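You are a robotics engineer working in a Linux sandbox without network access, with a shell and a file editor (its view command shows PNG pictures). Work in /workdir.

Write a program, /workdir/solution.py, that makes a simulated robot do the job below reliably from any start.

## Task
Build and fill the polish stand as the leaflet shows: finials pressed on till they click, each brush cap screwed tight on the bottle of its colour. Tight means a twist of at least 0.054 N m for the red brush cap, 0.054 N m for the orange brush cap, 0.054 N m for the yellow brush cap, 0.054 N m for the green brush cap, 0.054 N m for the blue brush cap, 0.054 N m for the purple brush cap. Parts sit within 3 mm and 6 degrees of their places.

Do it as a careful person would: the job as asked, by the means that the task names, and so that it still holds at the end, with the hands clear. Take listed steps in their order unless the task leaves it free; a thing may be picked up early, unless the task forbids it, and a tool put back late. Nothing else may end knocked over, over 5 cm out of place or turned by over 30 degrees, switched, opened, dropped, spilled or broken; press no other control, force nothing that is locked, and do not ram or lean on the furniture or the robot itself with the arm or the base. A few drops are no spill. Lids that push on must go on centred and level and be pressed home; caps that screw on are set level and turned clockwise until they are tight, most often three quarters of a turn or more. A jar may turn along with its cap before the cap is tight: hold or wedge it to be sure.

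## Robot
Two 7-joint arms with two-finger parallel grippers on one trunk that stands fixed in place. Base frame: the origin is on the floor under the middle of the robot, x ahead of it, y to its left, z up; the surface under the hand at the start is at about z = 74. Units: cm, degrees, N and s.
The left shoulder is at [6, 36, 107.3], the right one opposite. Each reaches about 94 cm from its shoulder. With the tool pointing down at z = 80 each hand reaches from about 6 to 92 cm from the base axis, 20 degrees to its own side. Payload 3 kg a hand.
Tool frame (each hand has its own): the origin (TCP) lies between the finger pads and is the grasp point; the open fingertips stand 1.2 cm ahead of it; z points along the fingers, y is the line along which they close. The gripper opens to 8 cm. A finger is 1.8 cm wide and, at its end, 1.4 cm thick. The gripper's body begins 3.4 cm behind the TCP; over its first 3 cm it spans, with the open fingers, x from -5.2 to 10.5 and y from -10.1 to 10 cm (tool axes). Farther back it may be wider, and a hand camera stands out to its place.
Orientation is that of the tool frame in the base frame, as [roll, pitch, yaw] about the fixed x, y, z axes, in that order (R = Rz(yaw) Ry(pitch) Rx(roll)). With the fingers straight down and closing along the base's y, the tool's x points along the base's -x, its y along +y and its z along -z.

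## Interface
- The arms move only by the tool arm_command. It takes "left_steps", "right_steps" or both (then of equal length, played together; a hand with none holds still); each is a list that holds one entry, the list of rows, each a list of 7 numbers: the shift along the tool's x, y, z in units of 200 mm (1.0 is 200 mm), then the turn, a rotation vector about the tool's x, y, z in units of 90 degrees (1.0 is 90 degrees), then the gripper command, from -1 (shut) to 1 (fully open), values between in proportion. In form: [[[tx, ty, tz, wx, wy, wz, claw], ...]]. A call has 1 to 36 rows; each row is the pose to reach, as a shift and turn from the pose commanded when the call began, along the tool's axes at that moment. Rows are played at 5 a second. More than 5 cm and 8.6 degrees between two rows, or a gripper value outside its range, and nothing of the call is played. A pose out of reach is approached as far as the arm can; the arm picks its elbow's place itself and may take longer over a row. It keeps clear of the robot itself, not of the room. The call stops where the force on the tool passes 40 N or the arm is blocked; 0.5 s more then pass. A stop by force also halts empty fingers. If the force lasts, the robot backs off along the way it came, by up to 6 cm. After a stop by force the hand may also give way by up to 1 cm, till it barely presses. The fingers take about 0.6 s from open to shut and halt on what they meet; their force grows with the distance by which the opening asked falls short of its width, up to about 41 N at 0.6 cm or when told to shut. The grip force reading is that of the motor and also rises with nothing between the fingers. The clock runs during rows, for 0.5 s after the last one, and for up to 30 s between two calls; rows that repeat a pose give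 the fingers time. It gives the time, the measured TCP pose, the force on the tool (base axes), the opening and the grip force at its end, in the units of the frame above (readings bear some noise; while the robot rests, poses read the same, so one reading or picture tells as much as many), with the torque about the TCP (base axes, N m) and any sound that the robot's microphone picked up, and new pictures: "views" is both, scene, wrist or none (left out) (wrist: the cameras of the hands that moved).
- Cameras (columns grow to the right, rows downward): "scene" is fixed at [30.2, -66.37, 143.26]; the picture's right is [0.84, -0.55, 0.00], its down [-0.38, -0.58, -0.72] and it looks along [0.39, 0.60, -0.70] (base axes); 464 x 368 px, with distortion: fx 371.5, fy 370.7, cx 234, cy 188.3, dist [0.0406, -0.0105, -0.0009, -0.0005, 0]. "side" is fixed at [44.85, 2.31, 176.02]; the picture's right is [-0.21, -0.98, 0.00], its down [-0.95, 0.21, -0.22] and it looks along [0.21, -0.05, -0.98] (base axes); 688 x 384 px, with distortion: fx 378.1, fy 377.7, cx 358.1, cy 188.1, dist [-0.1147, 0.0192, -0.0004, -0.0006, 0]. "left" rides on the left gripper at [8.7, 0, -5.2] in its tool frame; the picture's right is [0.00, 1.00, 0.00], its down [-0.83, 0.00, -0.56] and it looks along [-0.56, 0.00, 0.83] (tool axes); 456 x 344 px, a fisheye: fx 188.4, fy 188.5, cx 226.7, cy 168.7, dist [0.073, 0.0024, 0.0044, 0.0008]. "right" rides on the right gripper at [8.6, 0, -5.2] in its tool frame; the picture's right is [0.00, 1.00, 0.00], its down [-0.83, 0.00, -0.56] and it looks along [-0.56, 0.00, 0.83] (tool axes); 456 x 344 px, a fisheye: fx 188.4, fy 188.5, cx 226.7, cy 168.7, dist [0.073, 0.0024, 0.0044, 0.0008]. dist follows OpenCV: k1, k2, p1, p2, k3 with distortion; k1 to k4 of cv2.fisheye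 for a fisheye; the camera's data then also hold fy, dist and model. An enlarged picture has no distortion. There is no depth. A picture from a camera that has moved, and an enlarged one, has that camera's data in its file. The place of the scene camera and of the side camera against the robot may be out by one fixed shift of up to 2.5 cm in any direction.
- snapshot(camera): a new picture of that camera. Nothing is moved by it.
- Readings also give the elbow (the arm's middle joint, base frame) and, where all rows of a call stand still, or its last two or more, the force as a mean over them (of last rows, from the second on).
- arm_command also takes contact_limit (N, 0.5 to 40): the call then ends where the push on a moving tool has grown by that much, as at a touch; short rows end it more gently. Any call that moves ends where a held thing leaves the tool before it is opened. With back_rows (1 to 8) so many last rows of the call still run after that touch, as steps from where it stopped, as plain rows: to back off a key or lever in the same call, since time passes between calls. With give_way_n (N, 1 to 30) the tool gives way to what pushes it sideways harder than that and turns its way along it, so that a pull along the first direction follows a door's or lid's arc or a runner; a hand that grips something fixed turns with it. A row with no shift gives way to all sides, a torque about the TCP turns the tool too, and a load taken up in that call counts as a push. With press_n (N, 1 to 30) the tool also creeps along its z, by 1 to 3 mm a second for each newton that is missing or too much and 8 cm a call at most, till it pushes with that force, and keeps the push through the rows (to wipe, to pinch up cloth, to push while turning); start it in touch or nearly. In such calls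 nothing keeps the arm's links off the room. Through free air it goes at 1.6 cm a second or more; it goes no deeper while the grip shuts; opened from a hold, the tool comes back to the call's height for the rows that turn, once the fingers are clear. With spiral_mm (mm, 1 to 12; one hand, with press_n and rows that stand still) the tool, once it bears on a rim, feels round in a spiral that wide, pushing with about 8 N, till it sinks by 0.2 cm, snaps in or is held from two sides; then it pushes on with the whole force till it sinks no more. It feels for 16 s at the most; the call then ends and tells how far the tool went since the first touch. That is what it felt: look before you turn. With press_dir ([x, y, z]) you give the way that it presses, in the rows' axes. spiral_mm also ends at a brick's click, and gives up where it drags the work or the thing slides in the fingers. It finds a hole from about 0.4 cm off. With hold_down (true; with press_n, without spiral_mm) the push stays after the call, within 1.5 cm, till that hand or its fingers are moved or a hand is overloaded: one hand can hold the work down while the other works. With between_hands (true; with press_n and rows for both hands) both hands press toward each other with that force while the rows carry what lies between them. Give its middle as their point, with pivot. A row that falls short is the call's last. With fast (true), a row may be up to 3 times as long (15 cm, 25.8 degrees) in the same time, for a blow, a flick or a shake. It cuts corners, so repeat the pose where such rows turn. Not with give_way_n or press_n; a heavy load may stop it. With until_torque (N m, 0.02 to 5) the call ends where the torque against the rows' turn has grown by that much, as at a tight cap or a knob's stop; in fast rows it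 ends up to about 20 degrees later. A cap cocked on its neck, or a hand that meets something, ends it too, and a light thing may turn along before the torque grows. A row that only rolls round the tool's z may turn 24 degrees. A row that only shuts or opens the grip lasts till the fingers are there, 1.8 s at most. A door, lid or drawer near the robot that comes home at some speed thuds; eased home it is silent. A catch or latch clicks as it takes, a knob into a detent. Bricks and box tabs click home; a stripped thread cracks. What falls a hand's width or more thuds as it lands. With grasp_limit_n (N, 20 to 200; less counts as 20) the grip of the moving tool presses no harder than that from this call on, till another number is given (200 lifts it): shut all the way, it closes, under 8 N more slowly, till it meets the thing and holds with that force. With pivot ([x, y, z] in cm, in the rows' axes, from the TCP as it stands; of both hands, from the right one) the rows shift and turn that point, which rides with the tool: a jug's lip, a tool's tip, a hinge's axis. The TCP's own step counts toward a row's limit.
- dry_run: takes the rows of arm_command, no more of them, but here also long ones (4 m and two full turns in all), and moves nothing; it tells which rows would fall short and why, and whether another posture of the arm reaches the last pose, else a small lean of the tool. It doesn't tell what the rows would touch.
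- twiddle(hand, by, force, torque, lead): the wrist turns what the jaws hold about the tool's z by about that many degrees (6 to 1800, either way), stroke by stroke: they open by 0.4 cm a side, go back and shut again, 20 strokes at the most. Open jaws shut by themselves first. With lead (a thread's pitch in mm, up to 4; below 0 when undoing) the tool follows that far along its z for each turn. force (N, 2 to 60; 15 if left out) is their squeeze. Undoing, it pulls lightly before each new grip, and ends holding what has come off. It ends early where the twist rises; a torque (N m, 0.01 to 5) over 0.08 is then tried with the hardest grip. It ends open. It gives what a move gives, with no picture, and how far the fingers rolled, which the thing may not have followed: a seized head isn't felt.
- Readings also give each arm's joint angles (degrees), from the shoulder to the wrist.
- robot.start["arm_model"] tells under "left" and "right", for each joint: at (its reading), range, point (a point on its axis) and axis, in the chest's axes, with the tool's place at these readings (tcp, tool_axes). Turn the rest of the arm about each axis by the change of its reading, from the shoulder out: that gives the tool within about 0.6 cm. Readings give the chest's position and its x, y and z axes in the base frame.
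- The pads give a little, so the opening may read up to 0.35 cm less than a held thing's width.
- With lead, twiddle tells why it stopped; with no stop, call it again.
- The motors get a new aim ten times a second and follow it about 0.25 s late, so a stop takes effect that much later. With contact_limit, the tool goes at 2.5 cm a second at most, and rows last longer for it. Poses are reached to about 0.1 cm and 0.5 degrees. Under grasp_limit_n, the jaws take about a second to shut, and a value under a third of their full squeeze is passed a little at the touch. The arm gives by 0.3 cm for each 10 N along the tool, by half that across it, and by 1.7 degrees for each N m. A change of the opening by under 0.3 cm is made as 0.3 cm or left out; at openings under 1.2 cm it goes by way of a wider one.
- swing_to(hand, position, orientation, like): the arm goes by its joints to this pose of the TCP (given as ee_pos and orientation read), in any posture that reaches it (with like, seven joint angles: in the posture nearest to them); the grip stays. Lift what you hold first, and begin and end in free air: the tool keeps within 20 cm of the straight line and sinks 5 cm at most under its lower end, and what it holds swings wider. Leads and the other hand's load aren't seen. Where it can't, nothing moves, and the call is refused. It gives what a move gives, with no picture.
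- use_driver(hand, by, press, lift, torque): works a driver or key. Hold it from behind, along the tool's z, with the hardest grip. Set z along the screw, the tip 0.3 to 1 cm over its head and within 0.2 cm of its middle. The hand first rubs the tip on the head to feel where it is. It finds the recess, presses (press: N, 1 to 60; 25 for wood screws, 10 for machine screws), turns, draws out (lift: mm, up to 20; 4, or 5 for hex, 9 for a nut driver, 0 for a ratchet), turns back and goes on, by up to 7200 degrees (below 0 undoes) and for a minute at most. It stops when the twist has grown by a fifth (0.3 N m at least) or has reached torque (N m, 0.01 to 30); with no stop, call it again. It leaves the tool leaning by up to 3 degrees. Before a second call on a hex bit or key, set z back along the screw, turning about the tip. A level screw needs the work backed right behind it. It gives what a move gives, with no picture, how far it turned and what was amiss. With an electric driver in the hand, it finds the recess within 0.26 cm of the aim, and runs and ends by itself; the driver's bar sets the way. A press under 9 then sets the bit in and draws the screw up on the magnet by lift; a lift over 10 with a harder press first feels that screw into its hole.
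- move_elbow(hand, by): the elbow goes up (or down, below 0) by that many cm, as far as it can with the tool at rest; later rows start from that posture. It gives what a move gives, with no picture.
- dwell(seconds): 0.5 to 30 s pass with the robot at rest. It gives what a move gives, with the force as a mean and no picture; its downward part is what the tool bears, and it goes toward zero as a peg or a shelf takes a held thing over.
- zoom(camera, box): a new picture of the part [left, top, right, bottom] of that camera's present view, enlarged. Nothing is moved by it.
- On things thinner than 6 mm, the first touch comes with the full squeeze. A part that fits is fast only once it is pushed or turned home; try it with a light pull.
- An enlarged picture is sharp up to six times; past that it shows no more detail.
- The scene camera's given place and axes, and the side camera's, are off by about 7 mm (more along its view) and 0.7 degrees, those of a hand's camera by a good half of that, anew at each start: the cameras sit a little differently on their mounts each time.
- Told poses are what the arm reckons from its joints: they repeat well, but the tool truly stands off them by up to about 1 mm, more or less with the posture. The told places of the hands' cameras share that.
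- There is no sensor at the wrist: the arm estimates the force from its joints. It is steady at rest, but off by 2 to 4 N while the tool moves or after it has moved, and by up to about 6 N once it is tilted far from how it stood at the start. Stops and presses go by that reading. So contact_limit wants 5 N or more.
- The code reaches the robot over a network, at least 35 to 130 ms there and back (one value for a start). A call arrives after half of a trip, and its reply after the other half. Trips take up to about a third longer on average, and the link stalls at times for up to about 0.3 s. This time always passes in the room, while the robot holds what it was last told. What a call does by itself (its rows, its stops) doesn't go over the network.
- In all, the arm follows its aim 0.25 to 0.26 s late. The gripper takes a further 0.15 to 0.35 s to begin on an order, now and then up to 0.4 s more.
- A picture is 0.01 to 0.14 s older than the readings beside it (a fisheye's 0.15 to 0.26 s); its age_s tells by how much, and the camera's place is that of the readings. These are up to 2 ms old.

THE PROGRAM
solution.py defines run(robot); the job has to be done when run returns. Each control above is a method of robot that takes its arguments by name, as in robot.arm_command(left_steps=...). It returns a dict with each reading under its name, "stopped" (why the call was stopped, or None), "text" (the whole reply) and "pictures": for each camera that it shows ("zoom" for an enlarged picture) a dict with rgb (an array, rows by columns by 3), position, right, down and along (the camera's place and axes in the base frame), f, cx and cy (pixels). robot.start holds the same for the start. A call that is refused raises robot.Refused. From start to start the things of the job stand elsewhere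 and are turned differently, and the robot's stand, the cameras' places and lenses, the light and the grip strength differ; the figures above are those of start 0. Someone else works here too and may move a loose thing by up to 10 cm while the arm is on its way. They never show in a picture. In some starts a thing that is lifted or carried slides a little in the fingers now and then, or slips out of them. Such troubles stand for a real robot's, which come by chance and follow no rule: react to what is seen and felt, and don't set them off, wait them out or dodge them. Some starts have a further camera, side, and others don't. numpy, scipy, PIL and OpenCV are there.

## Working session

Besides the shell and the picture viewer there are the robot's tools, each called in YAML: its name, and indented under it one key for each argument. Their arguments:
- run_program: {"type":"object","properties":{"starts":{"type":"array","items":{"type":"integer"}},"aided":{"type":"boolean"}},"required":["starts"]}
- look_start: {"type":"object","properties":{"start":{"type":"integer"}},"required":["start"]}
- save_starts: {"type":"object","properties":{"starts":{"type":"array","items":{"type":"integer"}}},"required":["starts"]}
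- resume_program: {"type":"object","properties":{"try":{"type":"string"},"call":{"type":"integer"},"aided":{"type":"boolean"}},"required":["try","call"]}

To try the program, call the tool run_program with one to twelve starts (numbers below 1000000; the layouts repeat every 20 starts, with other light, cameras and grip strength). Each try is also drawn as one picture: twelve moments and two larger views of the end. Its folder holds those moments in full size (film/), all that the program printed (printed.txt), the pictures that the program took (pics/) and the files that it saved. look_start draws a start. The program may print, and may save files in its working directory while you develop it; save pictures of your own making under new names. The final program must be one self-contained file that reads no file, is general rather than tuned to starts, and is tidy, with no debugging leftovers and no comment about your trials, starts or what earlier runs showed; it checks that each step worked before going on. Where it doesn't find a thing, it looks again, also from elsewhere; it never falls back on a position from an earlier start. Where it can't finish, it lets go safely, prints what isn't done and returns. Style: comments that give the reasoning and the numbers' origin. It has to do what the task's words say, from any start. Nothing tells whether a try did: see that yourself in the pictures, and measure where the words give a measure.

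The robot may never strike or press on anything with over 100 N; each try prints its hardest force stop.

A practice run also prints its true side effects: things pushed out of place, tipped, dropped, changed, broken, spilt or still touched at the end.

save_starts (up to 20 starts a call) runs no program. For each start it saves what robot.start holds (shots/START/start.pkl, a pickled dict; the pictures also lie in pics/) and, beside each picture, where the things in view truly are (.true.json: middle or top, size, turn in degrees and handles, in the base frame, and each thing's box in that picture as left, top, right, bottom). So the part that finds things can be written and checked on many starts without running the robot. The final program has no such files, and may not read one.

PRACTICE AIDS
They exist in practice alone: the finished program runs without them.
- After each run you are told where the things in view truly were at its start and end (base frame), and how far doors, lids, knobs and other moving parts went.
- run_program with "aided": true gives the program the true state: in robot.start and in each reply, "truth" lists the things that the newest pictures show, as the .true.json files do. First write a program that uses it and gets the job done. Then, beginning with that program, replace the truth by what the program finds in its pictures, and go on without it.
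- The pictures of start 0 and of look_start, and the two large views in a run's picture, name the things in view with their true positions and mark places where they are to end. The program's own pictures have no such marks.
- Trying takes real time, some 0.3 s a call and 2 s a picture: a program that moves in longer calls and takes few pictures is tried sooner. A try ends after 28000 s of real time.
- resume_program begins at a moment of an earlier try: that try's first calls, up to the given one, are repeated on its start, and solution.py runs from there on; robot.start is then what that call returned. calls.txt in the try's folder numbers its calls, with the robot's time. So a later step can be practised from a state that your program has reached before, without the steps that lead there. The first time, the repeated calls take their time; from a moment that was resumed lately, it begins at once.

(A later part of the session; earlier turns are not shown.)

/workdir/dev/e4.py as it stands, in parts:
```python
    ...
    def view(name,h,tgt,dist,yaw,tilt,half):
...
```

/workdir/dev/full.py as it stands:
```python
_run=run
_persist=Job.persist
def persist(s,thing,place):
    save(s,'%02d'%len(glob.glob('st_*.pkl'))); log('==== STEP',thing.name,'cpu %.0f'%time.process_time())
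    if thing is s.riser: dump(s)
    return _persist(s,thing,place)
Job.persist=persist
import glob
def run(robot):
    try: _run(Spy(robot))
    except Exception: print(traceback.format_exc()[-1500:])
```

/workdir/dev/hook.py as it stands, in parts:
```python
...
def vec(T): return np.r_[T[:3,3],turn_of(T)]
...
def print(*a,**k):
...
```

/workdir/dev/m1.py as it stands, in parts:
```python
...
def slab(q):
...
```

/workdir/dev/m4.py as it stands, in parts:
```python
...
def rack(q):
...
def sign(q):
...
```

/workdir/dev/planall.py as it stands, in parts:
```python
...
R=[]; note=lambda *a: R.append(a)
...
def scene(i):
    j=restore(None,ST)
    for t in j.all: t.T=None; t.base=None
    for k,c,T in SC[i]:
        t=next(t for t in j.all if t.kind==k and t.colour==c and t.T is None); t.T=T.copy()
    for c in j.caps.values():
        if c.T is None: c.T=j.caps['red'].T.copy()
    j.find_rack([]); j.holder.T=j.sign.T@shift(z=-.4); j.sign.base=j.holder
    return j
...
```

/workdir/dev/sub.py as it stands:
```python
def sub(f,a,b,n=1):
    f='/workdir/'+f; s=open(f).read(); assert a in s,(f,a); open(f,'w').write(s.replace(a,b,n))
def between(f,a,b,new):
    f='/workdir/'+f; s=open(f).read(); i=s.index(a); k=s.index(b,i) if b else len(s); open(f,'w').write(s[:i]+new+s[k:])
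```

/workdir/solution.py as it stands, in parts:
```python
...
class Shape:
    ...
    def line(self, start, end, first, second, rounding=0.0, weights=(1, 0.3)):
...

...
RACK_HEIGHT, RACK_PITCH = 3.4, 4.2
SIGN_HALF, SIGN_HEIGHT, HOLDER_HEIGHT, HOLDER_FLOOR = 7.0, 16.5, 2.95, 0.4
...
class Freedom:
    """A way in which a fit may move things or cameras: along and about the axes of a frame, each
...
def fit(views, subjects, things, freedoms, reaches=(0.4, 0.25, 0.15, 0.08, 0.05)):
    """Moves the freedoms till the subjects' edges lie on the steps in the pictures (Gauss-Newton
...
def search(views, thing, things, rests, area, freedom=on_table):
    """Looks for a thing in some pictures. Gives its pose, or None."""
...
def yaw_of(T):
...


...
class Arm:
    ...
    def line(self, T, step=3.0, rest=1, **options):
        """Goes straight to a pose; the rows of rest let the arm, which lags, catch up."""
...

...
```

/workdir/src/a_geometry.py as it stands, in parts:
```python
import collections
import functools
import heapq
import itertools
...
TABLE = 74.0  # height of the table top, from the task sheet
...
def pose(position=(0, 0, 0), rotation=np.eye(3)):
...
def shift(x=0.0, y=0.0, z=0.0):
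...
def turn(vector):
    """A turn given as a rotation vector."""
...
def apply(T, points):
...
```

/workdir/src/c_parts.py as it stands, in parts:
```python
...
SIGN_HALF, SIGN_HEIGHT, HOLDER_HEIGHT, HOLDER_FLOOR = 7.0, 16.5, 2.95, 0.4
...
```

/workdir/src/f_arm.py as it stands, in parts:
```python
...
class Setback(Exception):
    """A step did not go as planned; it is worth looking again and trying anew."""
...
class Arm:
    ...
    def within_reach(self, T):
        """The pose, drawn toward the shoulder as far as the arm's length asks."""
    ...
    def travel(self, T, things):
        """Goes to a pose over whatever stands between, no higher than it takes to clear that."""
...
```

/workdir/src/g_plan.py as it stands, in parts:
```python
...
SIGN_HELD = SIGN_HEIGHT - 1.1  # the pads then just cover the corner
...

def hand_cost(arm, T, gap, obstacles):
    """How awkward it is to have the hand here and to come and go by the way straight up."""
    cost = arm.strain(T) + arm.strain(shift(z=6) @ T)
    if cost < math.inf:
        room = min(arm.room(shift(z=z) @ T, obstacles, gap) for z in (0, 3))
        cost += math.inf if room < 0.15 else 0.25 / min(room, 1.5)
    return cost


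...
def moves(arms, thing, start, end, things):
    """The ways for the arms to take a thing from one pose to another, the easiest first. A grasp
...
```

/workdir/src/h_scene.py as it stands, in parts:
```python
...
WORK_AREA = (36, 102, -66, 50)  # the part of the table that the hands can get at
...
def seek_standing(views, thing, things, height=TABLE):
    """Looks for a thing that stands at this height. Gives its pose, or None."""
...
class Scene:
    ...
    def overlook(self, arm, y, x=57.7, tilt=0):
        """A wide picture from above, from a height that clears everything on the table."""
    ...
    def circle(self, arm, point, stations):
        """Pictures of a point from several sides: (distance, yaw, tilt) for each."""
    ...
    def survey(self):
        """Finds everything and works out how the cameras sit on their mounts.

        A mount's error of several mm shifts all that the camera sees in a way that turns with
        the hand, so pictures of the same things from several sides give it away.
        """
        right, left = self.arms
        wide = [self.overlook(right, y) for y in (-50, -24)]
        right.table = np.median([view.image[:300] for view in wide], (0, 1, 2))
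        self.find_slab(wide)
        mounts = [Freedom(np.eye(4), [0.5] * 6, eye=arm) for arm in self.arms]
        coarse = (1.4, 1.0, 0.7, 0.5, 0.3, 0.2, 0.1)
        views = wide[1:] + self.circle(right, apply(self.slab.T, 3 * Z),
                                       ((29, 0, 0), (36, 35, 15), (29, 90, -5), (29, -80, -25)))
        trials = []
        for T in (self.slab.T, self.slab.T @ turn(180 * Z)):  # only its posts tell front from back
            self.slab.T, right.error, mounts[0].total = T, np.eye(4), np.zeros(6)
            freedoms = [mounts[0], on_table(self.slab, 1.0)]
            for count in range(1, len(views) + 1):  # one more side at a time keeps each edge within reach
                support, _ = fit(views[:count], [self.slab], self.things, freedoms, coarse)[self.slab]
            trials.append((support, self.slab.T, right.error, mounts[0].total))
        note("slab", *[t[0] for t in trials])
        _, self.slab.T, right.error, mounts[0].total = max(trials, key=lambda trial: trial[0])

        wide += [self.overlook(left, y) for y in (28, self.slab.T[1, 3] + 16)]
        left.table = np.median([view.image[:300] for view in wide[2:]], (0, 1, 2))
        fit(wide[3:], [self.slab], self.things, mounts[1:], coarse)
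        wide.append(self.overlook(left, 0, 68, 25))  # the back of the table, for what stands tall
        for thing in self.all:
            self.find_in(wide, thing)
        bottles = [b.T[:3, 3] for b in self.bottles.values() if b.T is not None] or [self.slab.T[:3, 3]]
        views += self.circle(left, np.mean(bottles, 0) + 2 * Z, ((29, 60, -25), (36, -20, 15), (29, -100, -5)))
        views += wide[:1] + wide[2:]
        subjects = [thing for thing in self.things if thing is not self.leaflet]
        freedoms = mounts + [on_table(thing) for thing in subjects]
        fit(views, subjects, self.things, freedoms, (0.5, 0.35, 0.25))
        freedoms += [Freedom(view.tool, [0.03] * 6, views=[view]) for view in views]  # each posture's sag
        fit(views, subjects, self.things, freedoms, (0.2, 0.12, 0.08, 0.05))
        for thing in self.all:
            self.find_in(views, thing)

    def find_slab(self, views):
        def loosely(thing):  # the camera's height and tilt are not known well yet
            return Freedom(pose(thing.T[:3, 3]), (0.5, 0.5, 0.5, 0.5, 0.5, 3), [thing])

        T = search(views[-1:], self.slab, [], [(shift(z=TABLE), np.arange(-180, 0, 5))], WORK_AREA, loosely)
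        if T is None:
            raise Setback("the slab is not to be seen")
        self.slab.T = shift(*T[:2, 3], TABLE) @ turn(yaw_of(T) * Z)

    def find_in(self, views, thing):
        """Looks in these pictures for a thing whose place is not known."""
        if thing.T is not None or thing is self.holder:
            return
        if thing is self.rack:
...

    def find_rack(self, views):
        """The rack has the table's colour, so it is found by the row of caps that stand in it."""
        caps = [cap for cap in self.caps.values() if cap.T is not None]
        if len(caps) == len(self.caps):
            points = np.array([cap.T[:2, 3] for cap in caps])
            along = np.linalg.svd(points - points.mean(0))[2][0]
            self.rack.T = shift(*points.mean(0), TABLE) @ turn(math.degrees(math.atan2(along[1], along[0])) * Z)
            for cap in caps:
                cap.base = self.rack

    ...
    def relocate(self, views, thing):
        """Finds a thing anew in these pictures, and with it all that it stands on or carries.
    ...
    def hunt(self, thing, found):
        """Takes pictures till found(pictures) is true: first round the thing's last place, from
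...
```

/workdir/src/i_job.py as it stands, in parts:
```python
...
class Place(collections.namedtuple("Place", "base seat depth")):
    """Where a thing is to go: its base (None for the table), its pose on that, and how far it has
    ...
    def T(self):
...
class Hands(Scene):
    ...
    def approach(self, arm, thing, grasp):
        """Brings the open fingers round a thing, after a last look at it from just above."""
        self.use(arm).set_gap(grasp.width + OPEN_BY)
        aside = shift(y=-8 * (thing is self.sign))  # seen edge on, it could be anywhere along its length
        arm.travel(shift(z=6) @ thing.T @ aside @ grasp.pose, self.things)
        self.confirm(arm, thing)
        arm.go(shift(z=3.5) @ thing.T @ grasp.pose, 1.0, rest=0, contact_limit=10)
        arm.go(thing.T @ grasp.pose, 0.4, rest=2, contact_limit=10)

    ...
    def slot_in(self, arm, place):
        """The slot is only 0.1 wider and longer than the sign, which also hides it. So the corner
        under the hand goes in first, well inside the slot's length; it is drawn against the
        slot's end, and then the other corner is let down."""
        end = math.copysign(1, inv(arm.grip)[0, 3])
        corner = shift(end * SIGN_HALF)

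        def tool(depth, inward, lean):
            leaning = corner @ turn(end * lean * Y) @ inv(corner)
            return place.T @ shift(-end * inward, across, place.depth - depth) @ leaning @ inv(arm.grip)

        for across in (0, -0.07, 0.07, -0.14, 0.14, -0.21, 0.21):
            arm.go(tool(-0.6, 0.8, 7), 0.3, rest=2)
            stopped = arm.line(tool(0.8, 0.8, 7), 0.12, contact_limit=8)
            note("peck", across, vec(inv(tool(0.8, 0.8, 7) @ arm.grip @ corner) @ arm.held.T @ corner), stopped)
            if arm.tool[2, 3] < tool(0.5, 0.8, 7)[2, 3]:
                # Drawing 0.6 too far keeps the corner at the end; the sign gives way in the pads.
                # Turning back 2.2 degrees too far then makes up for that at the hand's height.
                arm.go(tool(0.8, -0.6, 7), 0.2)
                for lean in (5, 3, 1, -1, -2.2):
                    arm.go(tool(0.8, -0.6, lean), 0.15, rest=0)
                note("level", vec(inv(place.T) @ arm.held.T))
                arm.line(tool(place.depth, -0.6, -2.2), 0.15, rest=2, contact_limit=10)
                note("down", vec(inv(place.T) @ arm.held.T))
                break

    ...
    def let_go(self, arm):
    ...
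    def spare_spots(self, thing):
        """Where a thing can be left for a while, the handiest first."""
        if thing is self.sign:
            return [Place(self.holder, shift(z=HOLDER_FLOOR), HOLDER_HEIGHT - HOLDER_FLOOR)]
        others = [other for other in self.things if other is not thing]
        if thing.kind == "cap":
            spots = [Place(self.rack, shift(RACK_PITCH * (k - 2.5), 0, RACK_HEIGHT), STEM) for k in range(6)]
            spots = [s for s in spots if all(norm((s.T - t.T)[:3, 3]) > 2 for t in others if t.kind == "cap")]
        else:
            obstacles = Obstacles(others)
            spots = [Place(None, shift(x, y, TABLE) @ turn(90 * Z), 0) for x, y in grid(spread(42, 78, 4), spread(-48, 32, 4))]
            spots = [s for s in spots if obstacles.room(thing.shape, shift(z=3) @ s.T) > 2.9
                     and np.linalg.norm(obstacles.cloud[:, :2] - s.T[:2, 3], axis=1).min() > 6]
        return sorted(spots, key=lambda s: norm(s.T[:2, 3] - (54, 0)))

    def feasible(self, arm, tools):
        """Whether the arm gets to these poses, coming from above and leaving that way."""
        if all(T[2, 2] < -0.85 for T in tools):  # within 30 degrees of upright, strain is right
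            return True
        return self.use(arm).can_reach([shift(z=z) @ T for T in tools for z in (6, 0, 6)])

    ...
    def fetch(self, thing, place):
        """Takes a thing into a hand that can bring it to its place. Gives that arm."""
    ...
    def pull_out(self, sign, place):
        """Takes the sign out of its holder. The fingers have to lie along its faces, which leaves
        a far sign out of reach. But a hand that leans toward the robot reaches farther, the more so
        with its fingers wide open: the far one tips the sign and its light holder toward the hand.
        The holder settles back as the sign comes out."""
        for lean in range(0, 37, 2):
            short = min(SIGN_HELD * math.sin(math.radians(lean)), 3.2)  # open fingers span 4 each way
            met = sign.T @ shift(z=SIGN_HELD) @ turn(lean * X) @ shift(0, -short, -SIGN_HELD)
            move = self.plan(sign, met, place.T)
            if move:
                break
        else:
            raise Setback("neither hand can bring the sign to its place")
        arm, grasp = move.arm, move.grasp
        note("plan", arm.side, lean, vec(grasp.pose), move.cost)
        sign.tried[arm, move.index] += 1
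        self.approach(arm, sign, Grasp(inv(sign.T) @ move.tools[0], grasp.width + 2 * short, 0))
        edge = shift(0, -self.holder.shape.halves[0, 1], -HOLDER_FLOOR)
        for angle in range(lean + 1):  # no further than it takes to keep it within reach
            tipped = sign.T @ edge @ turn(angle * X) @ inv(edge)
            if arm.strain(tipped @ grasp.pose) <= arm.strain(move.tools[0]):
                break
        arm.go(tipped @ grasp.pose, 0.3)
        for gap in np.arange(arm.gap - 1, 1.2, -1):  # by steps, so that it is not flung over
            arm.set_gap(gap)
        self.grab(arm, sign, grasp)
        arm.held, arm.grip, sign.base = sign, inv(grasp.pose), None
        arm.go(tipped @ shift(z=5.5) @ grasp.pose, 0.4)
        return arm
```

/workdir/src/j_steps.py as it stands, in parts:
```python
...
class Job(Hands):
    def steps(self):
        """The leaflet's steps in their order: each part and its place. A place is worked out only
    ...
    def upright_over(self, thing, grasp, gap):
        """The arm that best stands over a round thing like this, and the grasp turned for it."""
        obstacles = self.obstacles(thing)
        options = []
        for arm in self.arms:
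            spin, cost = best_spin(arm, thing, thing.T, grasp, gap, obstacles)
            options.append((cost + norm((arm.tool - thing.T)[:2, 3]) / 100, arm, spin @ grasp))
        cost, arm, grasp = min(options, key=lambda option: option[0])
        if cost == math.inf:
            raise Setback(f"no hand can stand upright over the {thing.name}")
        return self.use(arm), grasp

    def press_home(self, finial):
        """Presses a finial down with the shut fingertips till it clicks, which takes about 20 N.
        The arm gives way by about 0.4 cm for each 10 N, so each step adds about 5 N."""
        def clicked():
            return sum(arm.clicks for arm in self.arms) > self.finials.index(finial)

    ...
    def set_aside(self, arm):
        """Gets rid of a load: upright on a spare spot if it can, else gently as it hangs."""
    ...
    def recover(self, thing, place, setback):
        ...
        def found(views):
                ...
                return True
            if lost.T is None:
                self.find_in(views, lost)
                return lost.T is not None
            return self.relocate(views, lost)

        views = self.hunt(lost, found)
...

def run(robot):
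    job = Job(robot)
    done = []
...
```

View /workdir/v/a.png

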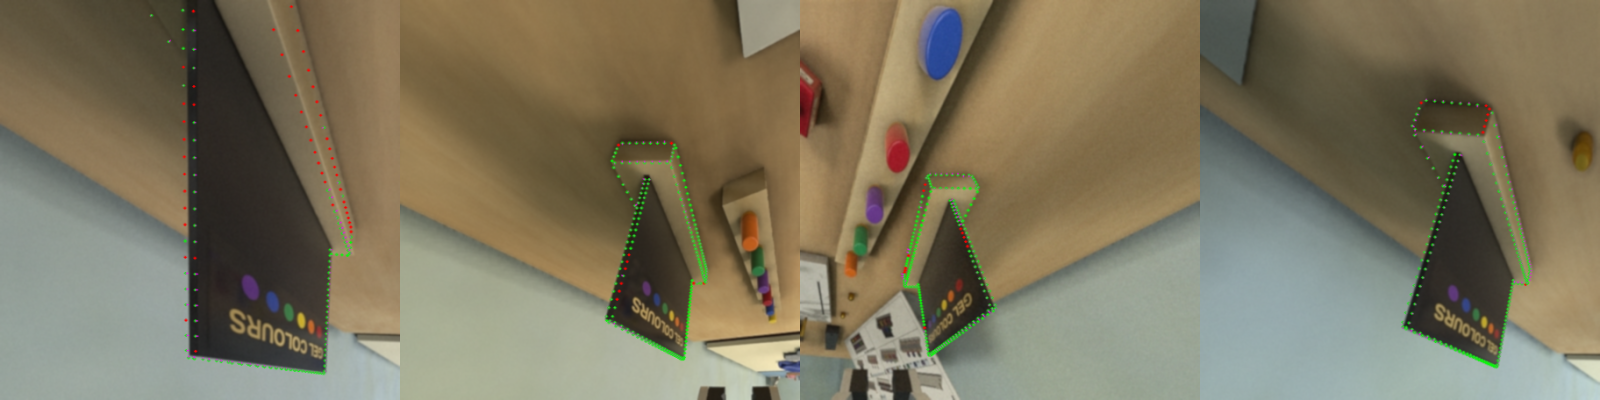

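```bash
cd /workdir; python3 - <<'E'
exec(open('/workdir/dev/sub.py').read())
between('src/i_job.py','''        for lean in range(0, 37, 2):''','''        else:
            raise Setback("neither hand can bring the sign''','''        def leaning(lean):
            short = min(SIGN_HELD * math.sin(math.radians(lean)), 3.2)  # open fingers span 4 each way
            met = sign.T @ shift(z=SIGN_HELD) @ turn(lean * X) @ shift(0, -short, -SIGN_HELD)
            for move in moves(self.arms, sign, met, place.T, self.things):
                yield move.cost + (lean > 0) + (lean / 14) ** 2, lean, short, move

        for _, lean, short, move in heapq.merge(*map(leaning, range(0, 37, 3))):
            in_slot = [place.T @ on_corner(move.grasp.pose, angle) @ move.grasp.pose for angle in (8, -4)]
            if self.feasible(move.arm, move.tools + in_slot):
                break
''')
sub('src/i_job.py','''        if all(T[2, 2] < -0.85 for T in tools):  # within 30 degrees of upright, strain is right
            return True
''','''        if math.inf in map(arm.strain, tools):
            return False
        if all(T[2, 2] < -0.85 for T in tools):  # within 30 degrees of upright, strain is right
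            return True
''')
sub('src/i_job.py','''        end = math.copysign(1, inv(arm.grip)[0, 3])
        corner = shift(end * SIGN_HALF)

        def tool(depth, inward, lean):
            leaning = corner @ turn(end * lean * Y) @ inv(corner)
            return place.T @ shift(-end * inward, across, place.depth - depth) @ leaning @ inv(arm.grip)
''','''        grasp = inv(arm.grip)

        def tool(depth, inward, lean):
            return place.T @ shift(0, across, place.depth - depth) @ on_corner(grasp, lean, inward) @ grasp
''')
sub('src/i_job.py','''vec(inv(tool(0.8, 0.8, 7) @ arm.grip @ corner) @ arm.held.T @ corner)''','''vec(inv(tool(0.8, 0.8, 7) @ arm.grip) @ arm.held.T)''')
sub('src/g_plan.py','''def hand_cost(''','''def on_corner(grasp, lean, inward=0.0):
    """The sign, in its own frame, set on the corner that lies under the hand and shifted inward."""
    end = math.copysign(1, grasp[0, 3])
    return shift(end * (SIGN_HALF - inward)) @ turn(end * lean * Y) @ shift(-end * SIGN_HALF)


def hand_cost(''')
sub('src/i_job.py','''        aside = shift(y=-8 * (thing is self.sign))  # seen edge on, it could be anywhere along its length
''','''        aside = shift(0, -14, 7) if thing is self.sign else np.eye(4)  # seen edge on, it shows too little
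''')
sub('src/i_job.py','''arm.travel(shift(z=6) @ thing.T @ aside @ grasp.pose, self.things)''','''arm.travel(arm.within_reach(shift(z=6) @ thing.T @ aside @ grasp.pose), self.things)''')
E
cat > /tmp/a.py <<'E'
__name__='x'
exec(open('/workdir/dev/planall.py').read())
for i in range(20):
    j=scene(i); t0=time.time()
    for thing,place in j.steps():
        if thing is j.sign: break
        thing.T,thing.base=place.T,place.base
    def approach(*a): raise Done
    j.approach=approach
    try: j.fetch(thing,place)
    except Done: print(i,R[-1][1:3],R[-1][3].round(0),round(R[-1][4],1),'%.1fs'%(time.time()-t0))
    except Setback as s: print(i,s)
E
python3 /tmp/a.py
```

```text
0 ('left', 30) [ -6.   0.  16.   0. 173.  -0.] 2.8 0.4s
1 ('right', 0) [   6.   -0.   16. -174.    0.   47.] 0.5 1.5s
2 ('right', 6) [   6.   -0.   16. -174.    0.   47.] 0.4 1.7s
3 ('right', 6) [   6.   -0.   16. -174.    0.   47.] 0.4 1.5s
4 ('left', 0) [ -6.   0.  16.   0. 135.  -0.] 0.9 1.5s
5 ('right', 0) [   6.   -0.   16. -166.    0.   69.] 0.8 1.4s
6 ('left', 6) [ -6.   0.  16.   0. 135.  -0.] 0.6 0.7s
7 ('right', 0) [   6.   -0.   16. -156.    0.   90.] 1.7 1.3s
8 ('right', 12) [   6.   -0.   16. -166.    0.   69.] 0.9 0.7s
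9 ('right', 12) [   6.   -0.   16. -174.    0.   47.] 0.8 1.2s
10 ('left', 18) [  6.   0.  16.   0. 173.   0.] 2.4 1.1s
11 ('right', 9) [   6.   -0.   16. -170.    0.   58.] 0.5 1.3s
12 ('right', 0) [   6.   -0.   16. -161.    0.   80.] 1.0 0.7s
13 ('left', 12) [ -6.   0.  16.   0. 135.  -0.] 0.8 0.8s
14 ('right', 6) [   6.   -0.   16. -170.    0.   58.] 0.6 1.5s
15 ('left', 6) [ -6.   0.  16.   0. 150.  -0.] 0.4 1.1s
16 ('left', 0) [ -6.   0.  16.   0. 150.  -0.] 0.3 0.9s
17 ('right', 12) [   6.   -0.   16. -166.    0.   69.] 0.9 0.8s
18 ('left', 0) [ -6.   0.  16.   0. 135.  -0.] 0.8 1.0s
19 ('left', 0) [ -6.   0.  16.   0. 135.  -0.] 0.6 0.9s
```

```bash
cd /workdir; python3 - <<'E'
exec(open('/workdir/dev/sub.py').read())
sub('src/i_job.py','move.cost + (lean > 0) + (lean / 14) ** 2','move.cost + 2 * (lean > 0) + (lean / 10) ** 2')
between('src/h_scene.py','''        wide = [self.overlook(right, y) for y in (-50, -24)]''','''        trials = []''','''        wide = [self.overlook(right, -50)]
        for y in (-24, -4, 14, -40):
            wide.append(self.overlook(right, y))
            right.table = np.median([view.image[:300] for view in wide], (0, 1, 2))
            if self.find_slab(wide[-1]):
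                break
        else:
            raise Setback("the slab is not to be seen")
        mounts = [Freedom(np.eye(4), [0.5] * 6, eye=arm) for arm in self.arms]
        coarse = (1.4, 1.0, 0.7, 0.5, 0.3, 0.2, 0.1)
        views = wide[-1:] + self.circle(right, apply(self.slab.T, 3 * Z),
                                        ((29, 0, 0), (36, 35, 15), (29, 90, -5), (29, -80, -25)))
''')
sub('src/h_scene.py','''for view in wide[2:]], (0, 1, 2))
        fit(wide[3:], [self.slab]''','''for view in wide[-2:]], (0, 1, 2))
        fit(wide[-1:], [self.slab]''')
sub('src/h_scene.py','''        views += wide[:1] + wide[2:]
''','''        views += [view for view in wide if view not in views]
''')
between('src/h_scene.py','''        for thing in self.all:
            self.find_in(views, thing)

    def find_slab''','''    def find_rack(''','''        for thing in self.all:
            if not self.find_in(views, thing) and thing.colour:
                with contextlib.suppress(Missing):  # it is looked for again when its turn has come
                    self.hunt(thing, lambda fresh: self.find_in(fresh, thing))

    def find_slab(self, view):
        def loosely(thing):  # the camera's height and tilt are not known well yet
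            return Freedom(pose(thing.T[:3, 3]), (0.5, 0.5, 0.5, 0.5, 0.5, 3), [thing])

        T = search([view], self.slab, [], [(shift(z=TABLE), np.arange(-180, 0, 5))], WORK_AREA, loosely)
        if T is not None:
            self.slab.T = shift(*T[:2, 3], TABLE) @ turn(yaw_of(T) * Z)
        return T is not None

    def find_in(self, views, thing):
        """Looks in these pictures for a thing whose place is not known. Tells whether it now is."""
        if thing.T is None and thing.colour:
            height = dict(cap=RACK_HEIGHT, sign=HOLDER_FLOOR).get(thing.kind, 0)
            thing.T = seek_standing(views, thing, self.things, TABLE + height)
            if thing is self.sign and thing.T is not None:
                self.holder.T, thing.base = thing.T @ shift(z=-height), self.holder
            if thing.kind == "cap":
                self.find_rack()
        return thing.T is not None

''')
sub('src/h_scene.py','def find_rack(self, views):','def find_rack(self):')
sub('src/h_scene.py','''        caps = [cap for cap in self.caps.values() if cap.T is not None]
        if len(caps) == len(self.caps):
''','''        caps = list(self.caps.values())
        if all(cap.T is not None and cap.base is None for cap in caps):
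''')
sub('src/a_geometry.py','import collections\n','import collections\nimport contextlib\n')
sub('src/j_steps.py','''            if lost.T is None:
                self.find_in(views, lost)
                return lost.T is not None
            return self.relocate(views, lost)
''','''            return self.find_in(views, lost) if lost.T is None else self.relocate(views, lost)
''')
between('src/j_steps.py','''        for arm in self.arms:
            try:
                if arm.held:''','''def run(robot):''','''        for arm in self.arms:
            with contextlib.suppress(Setback):
                if arm.held:
                    self.set_aside(arm)
            with contextlib.suppress(Setback):
                if arm.held:  # there is no way to a free spot: down till it rests on something
                    arm.line(shift(z=TABLE - arm.tool[2, 3]) @ arm.tool, 0.3, contact_limit=6)
                    self.let_go(arm)
            with contextlib.suppress(Setback):
                arm.line(arm.within_reach(shift(z=max(0, TABLE + 32 - arm.tool[2, 3])) @ arm.tool), 2.0)


''')
sub('src/i_job.py','''        if thing.kind == "cap":
            spots = [Place(self.rack''','''        if thing.kind == "cap" and self.rack.T is not None:
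            spots = [Place(self.rack''')
sub('dev/planall.py','j.find_rack([])','j.find_rack()')
E
python3 build.py dev dev/full.py; python3 -m pyflakes solution.py 2>/dev/null | head
```

```text
(no output)
```

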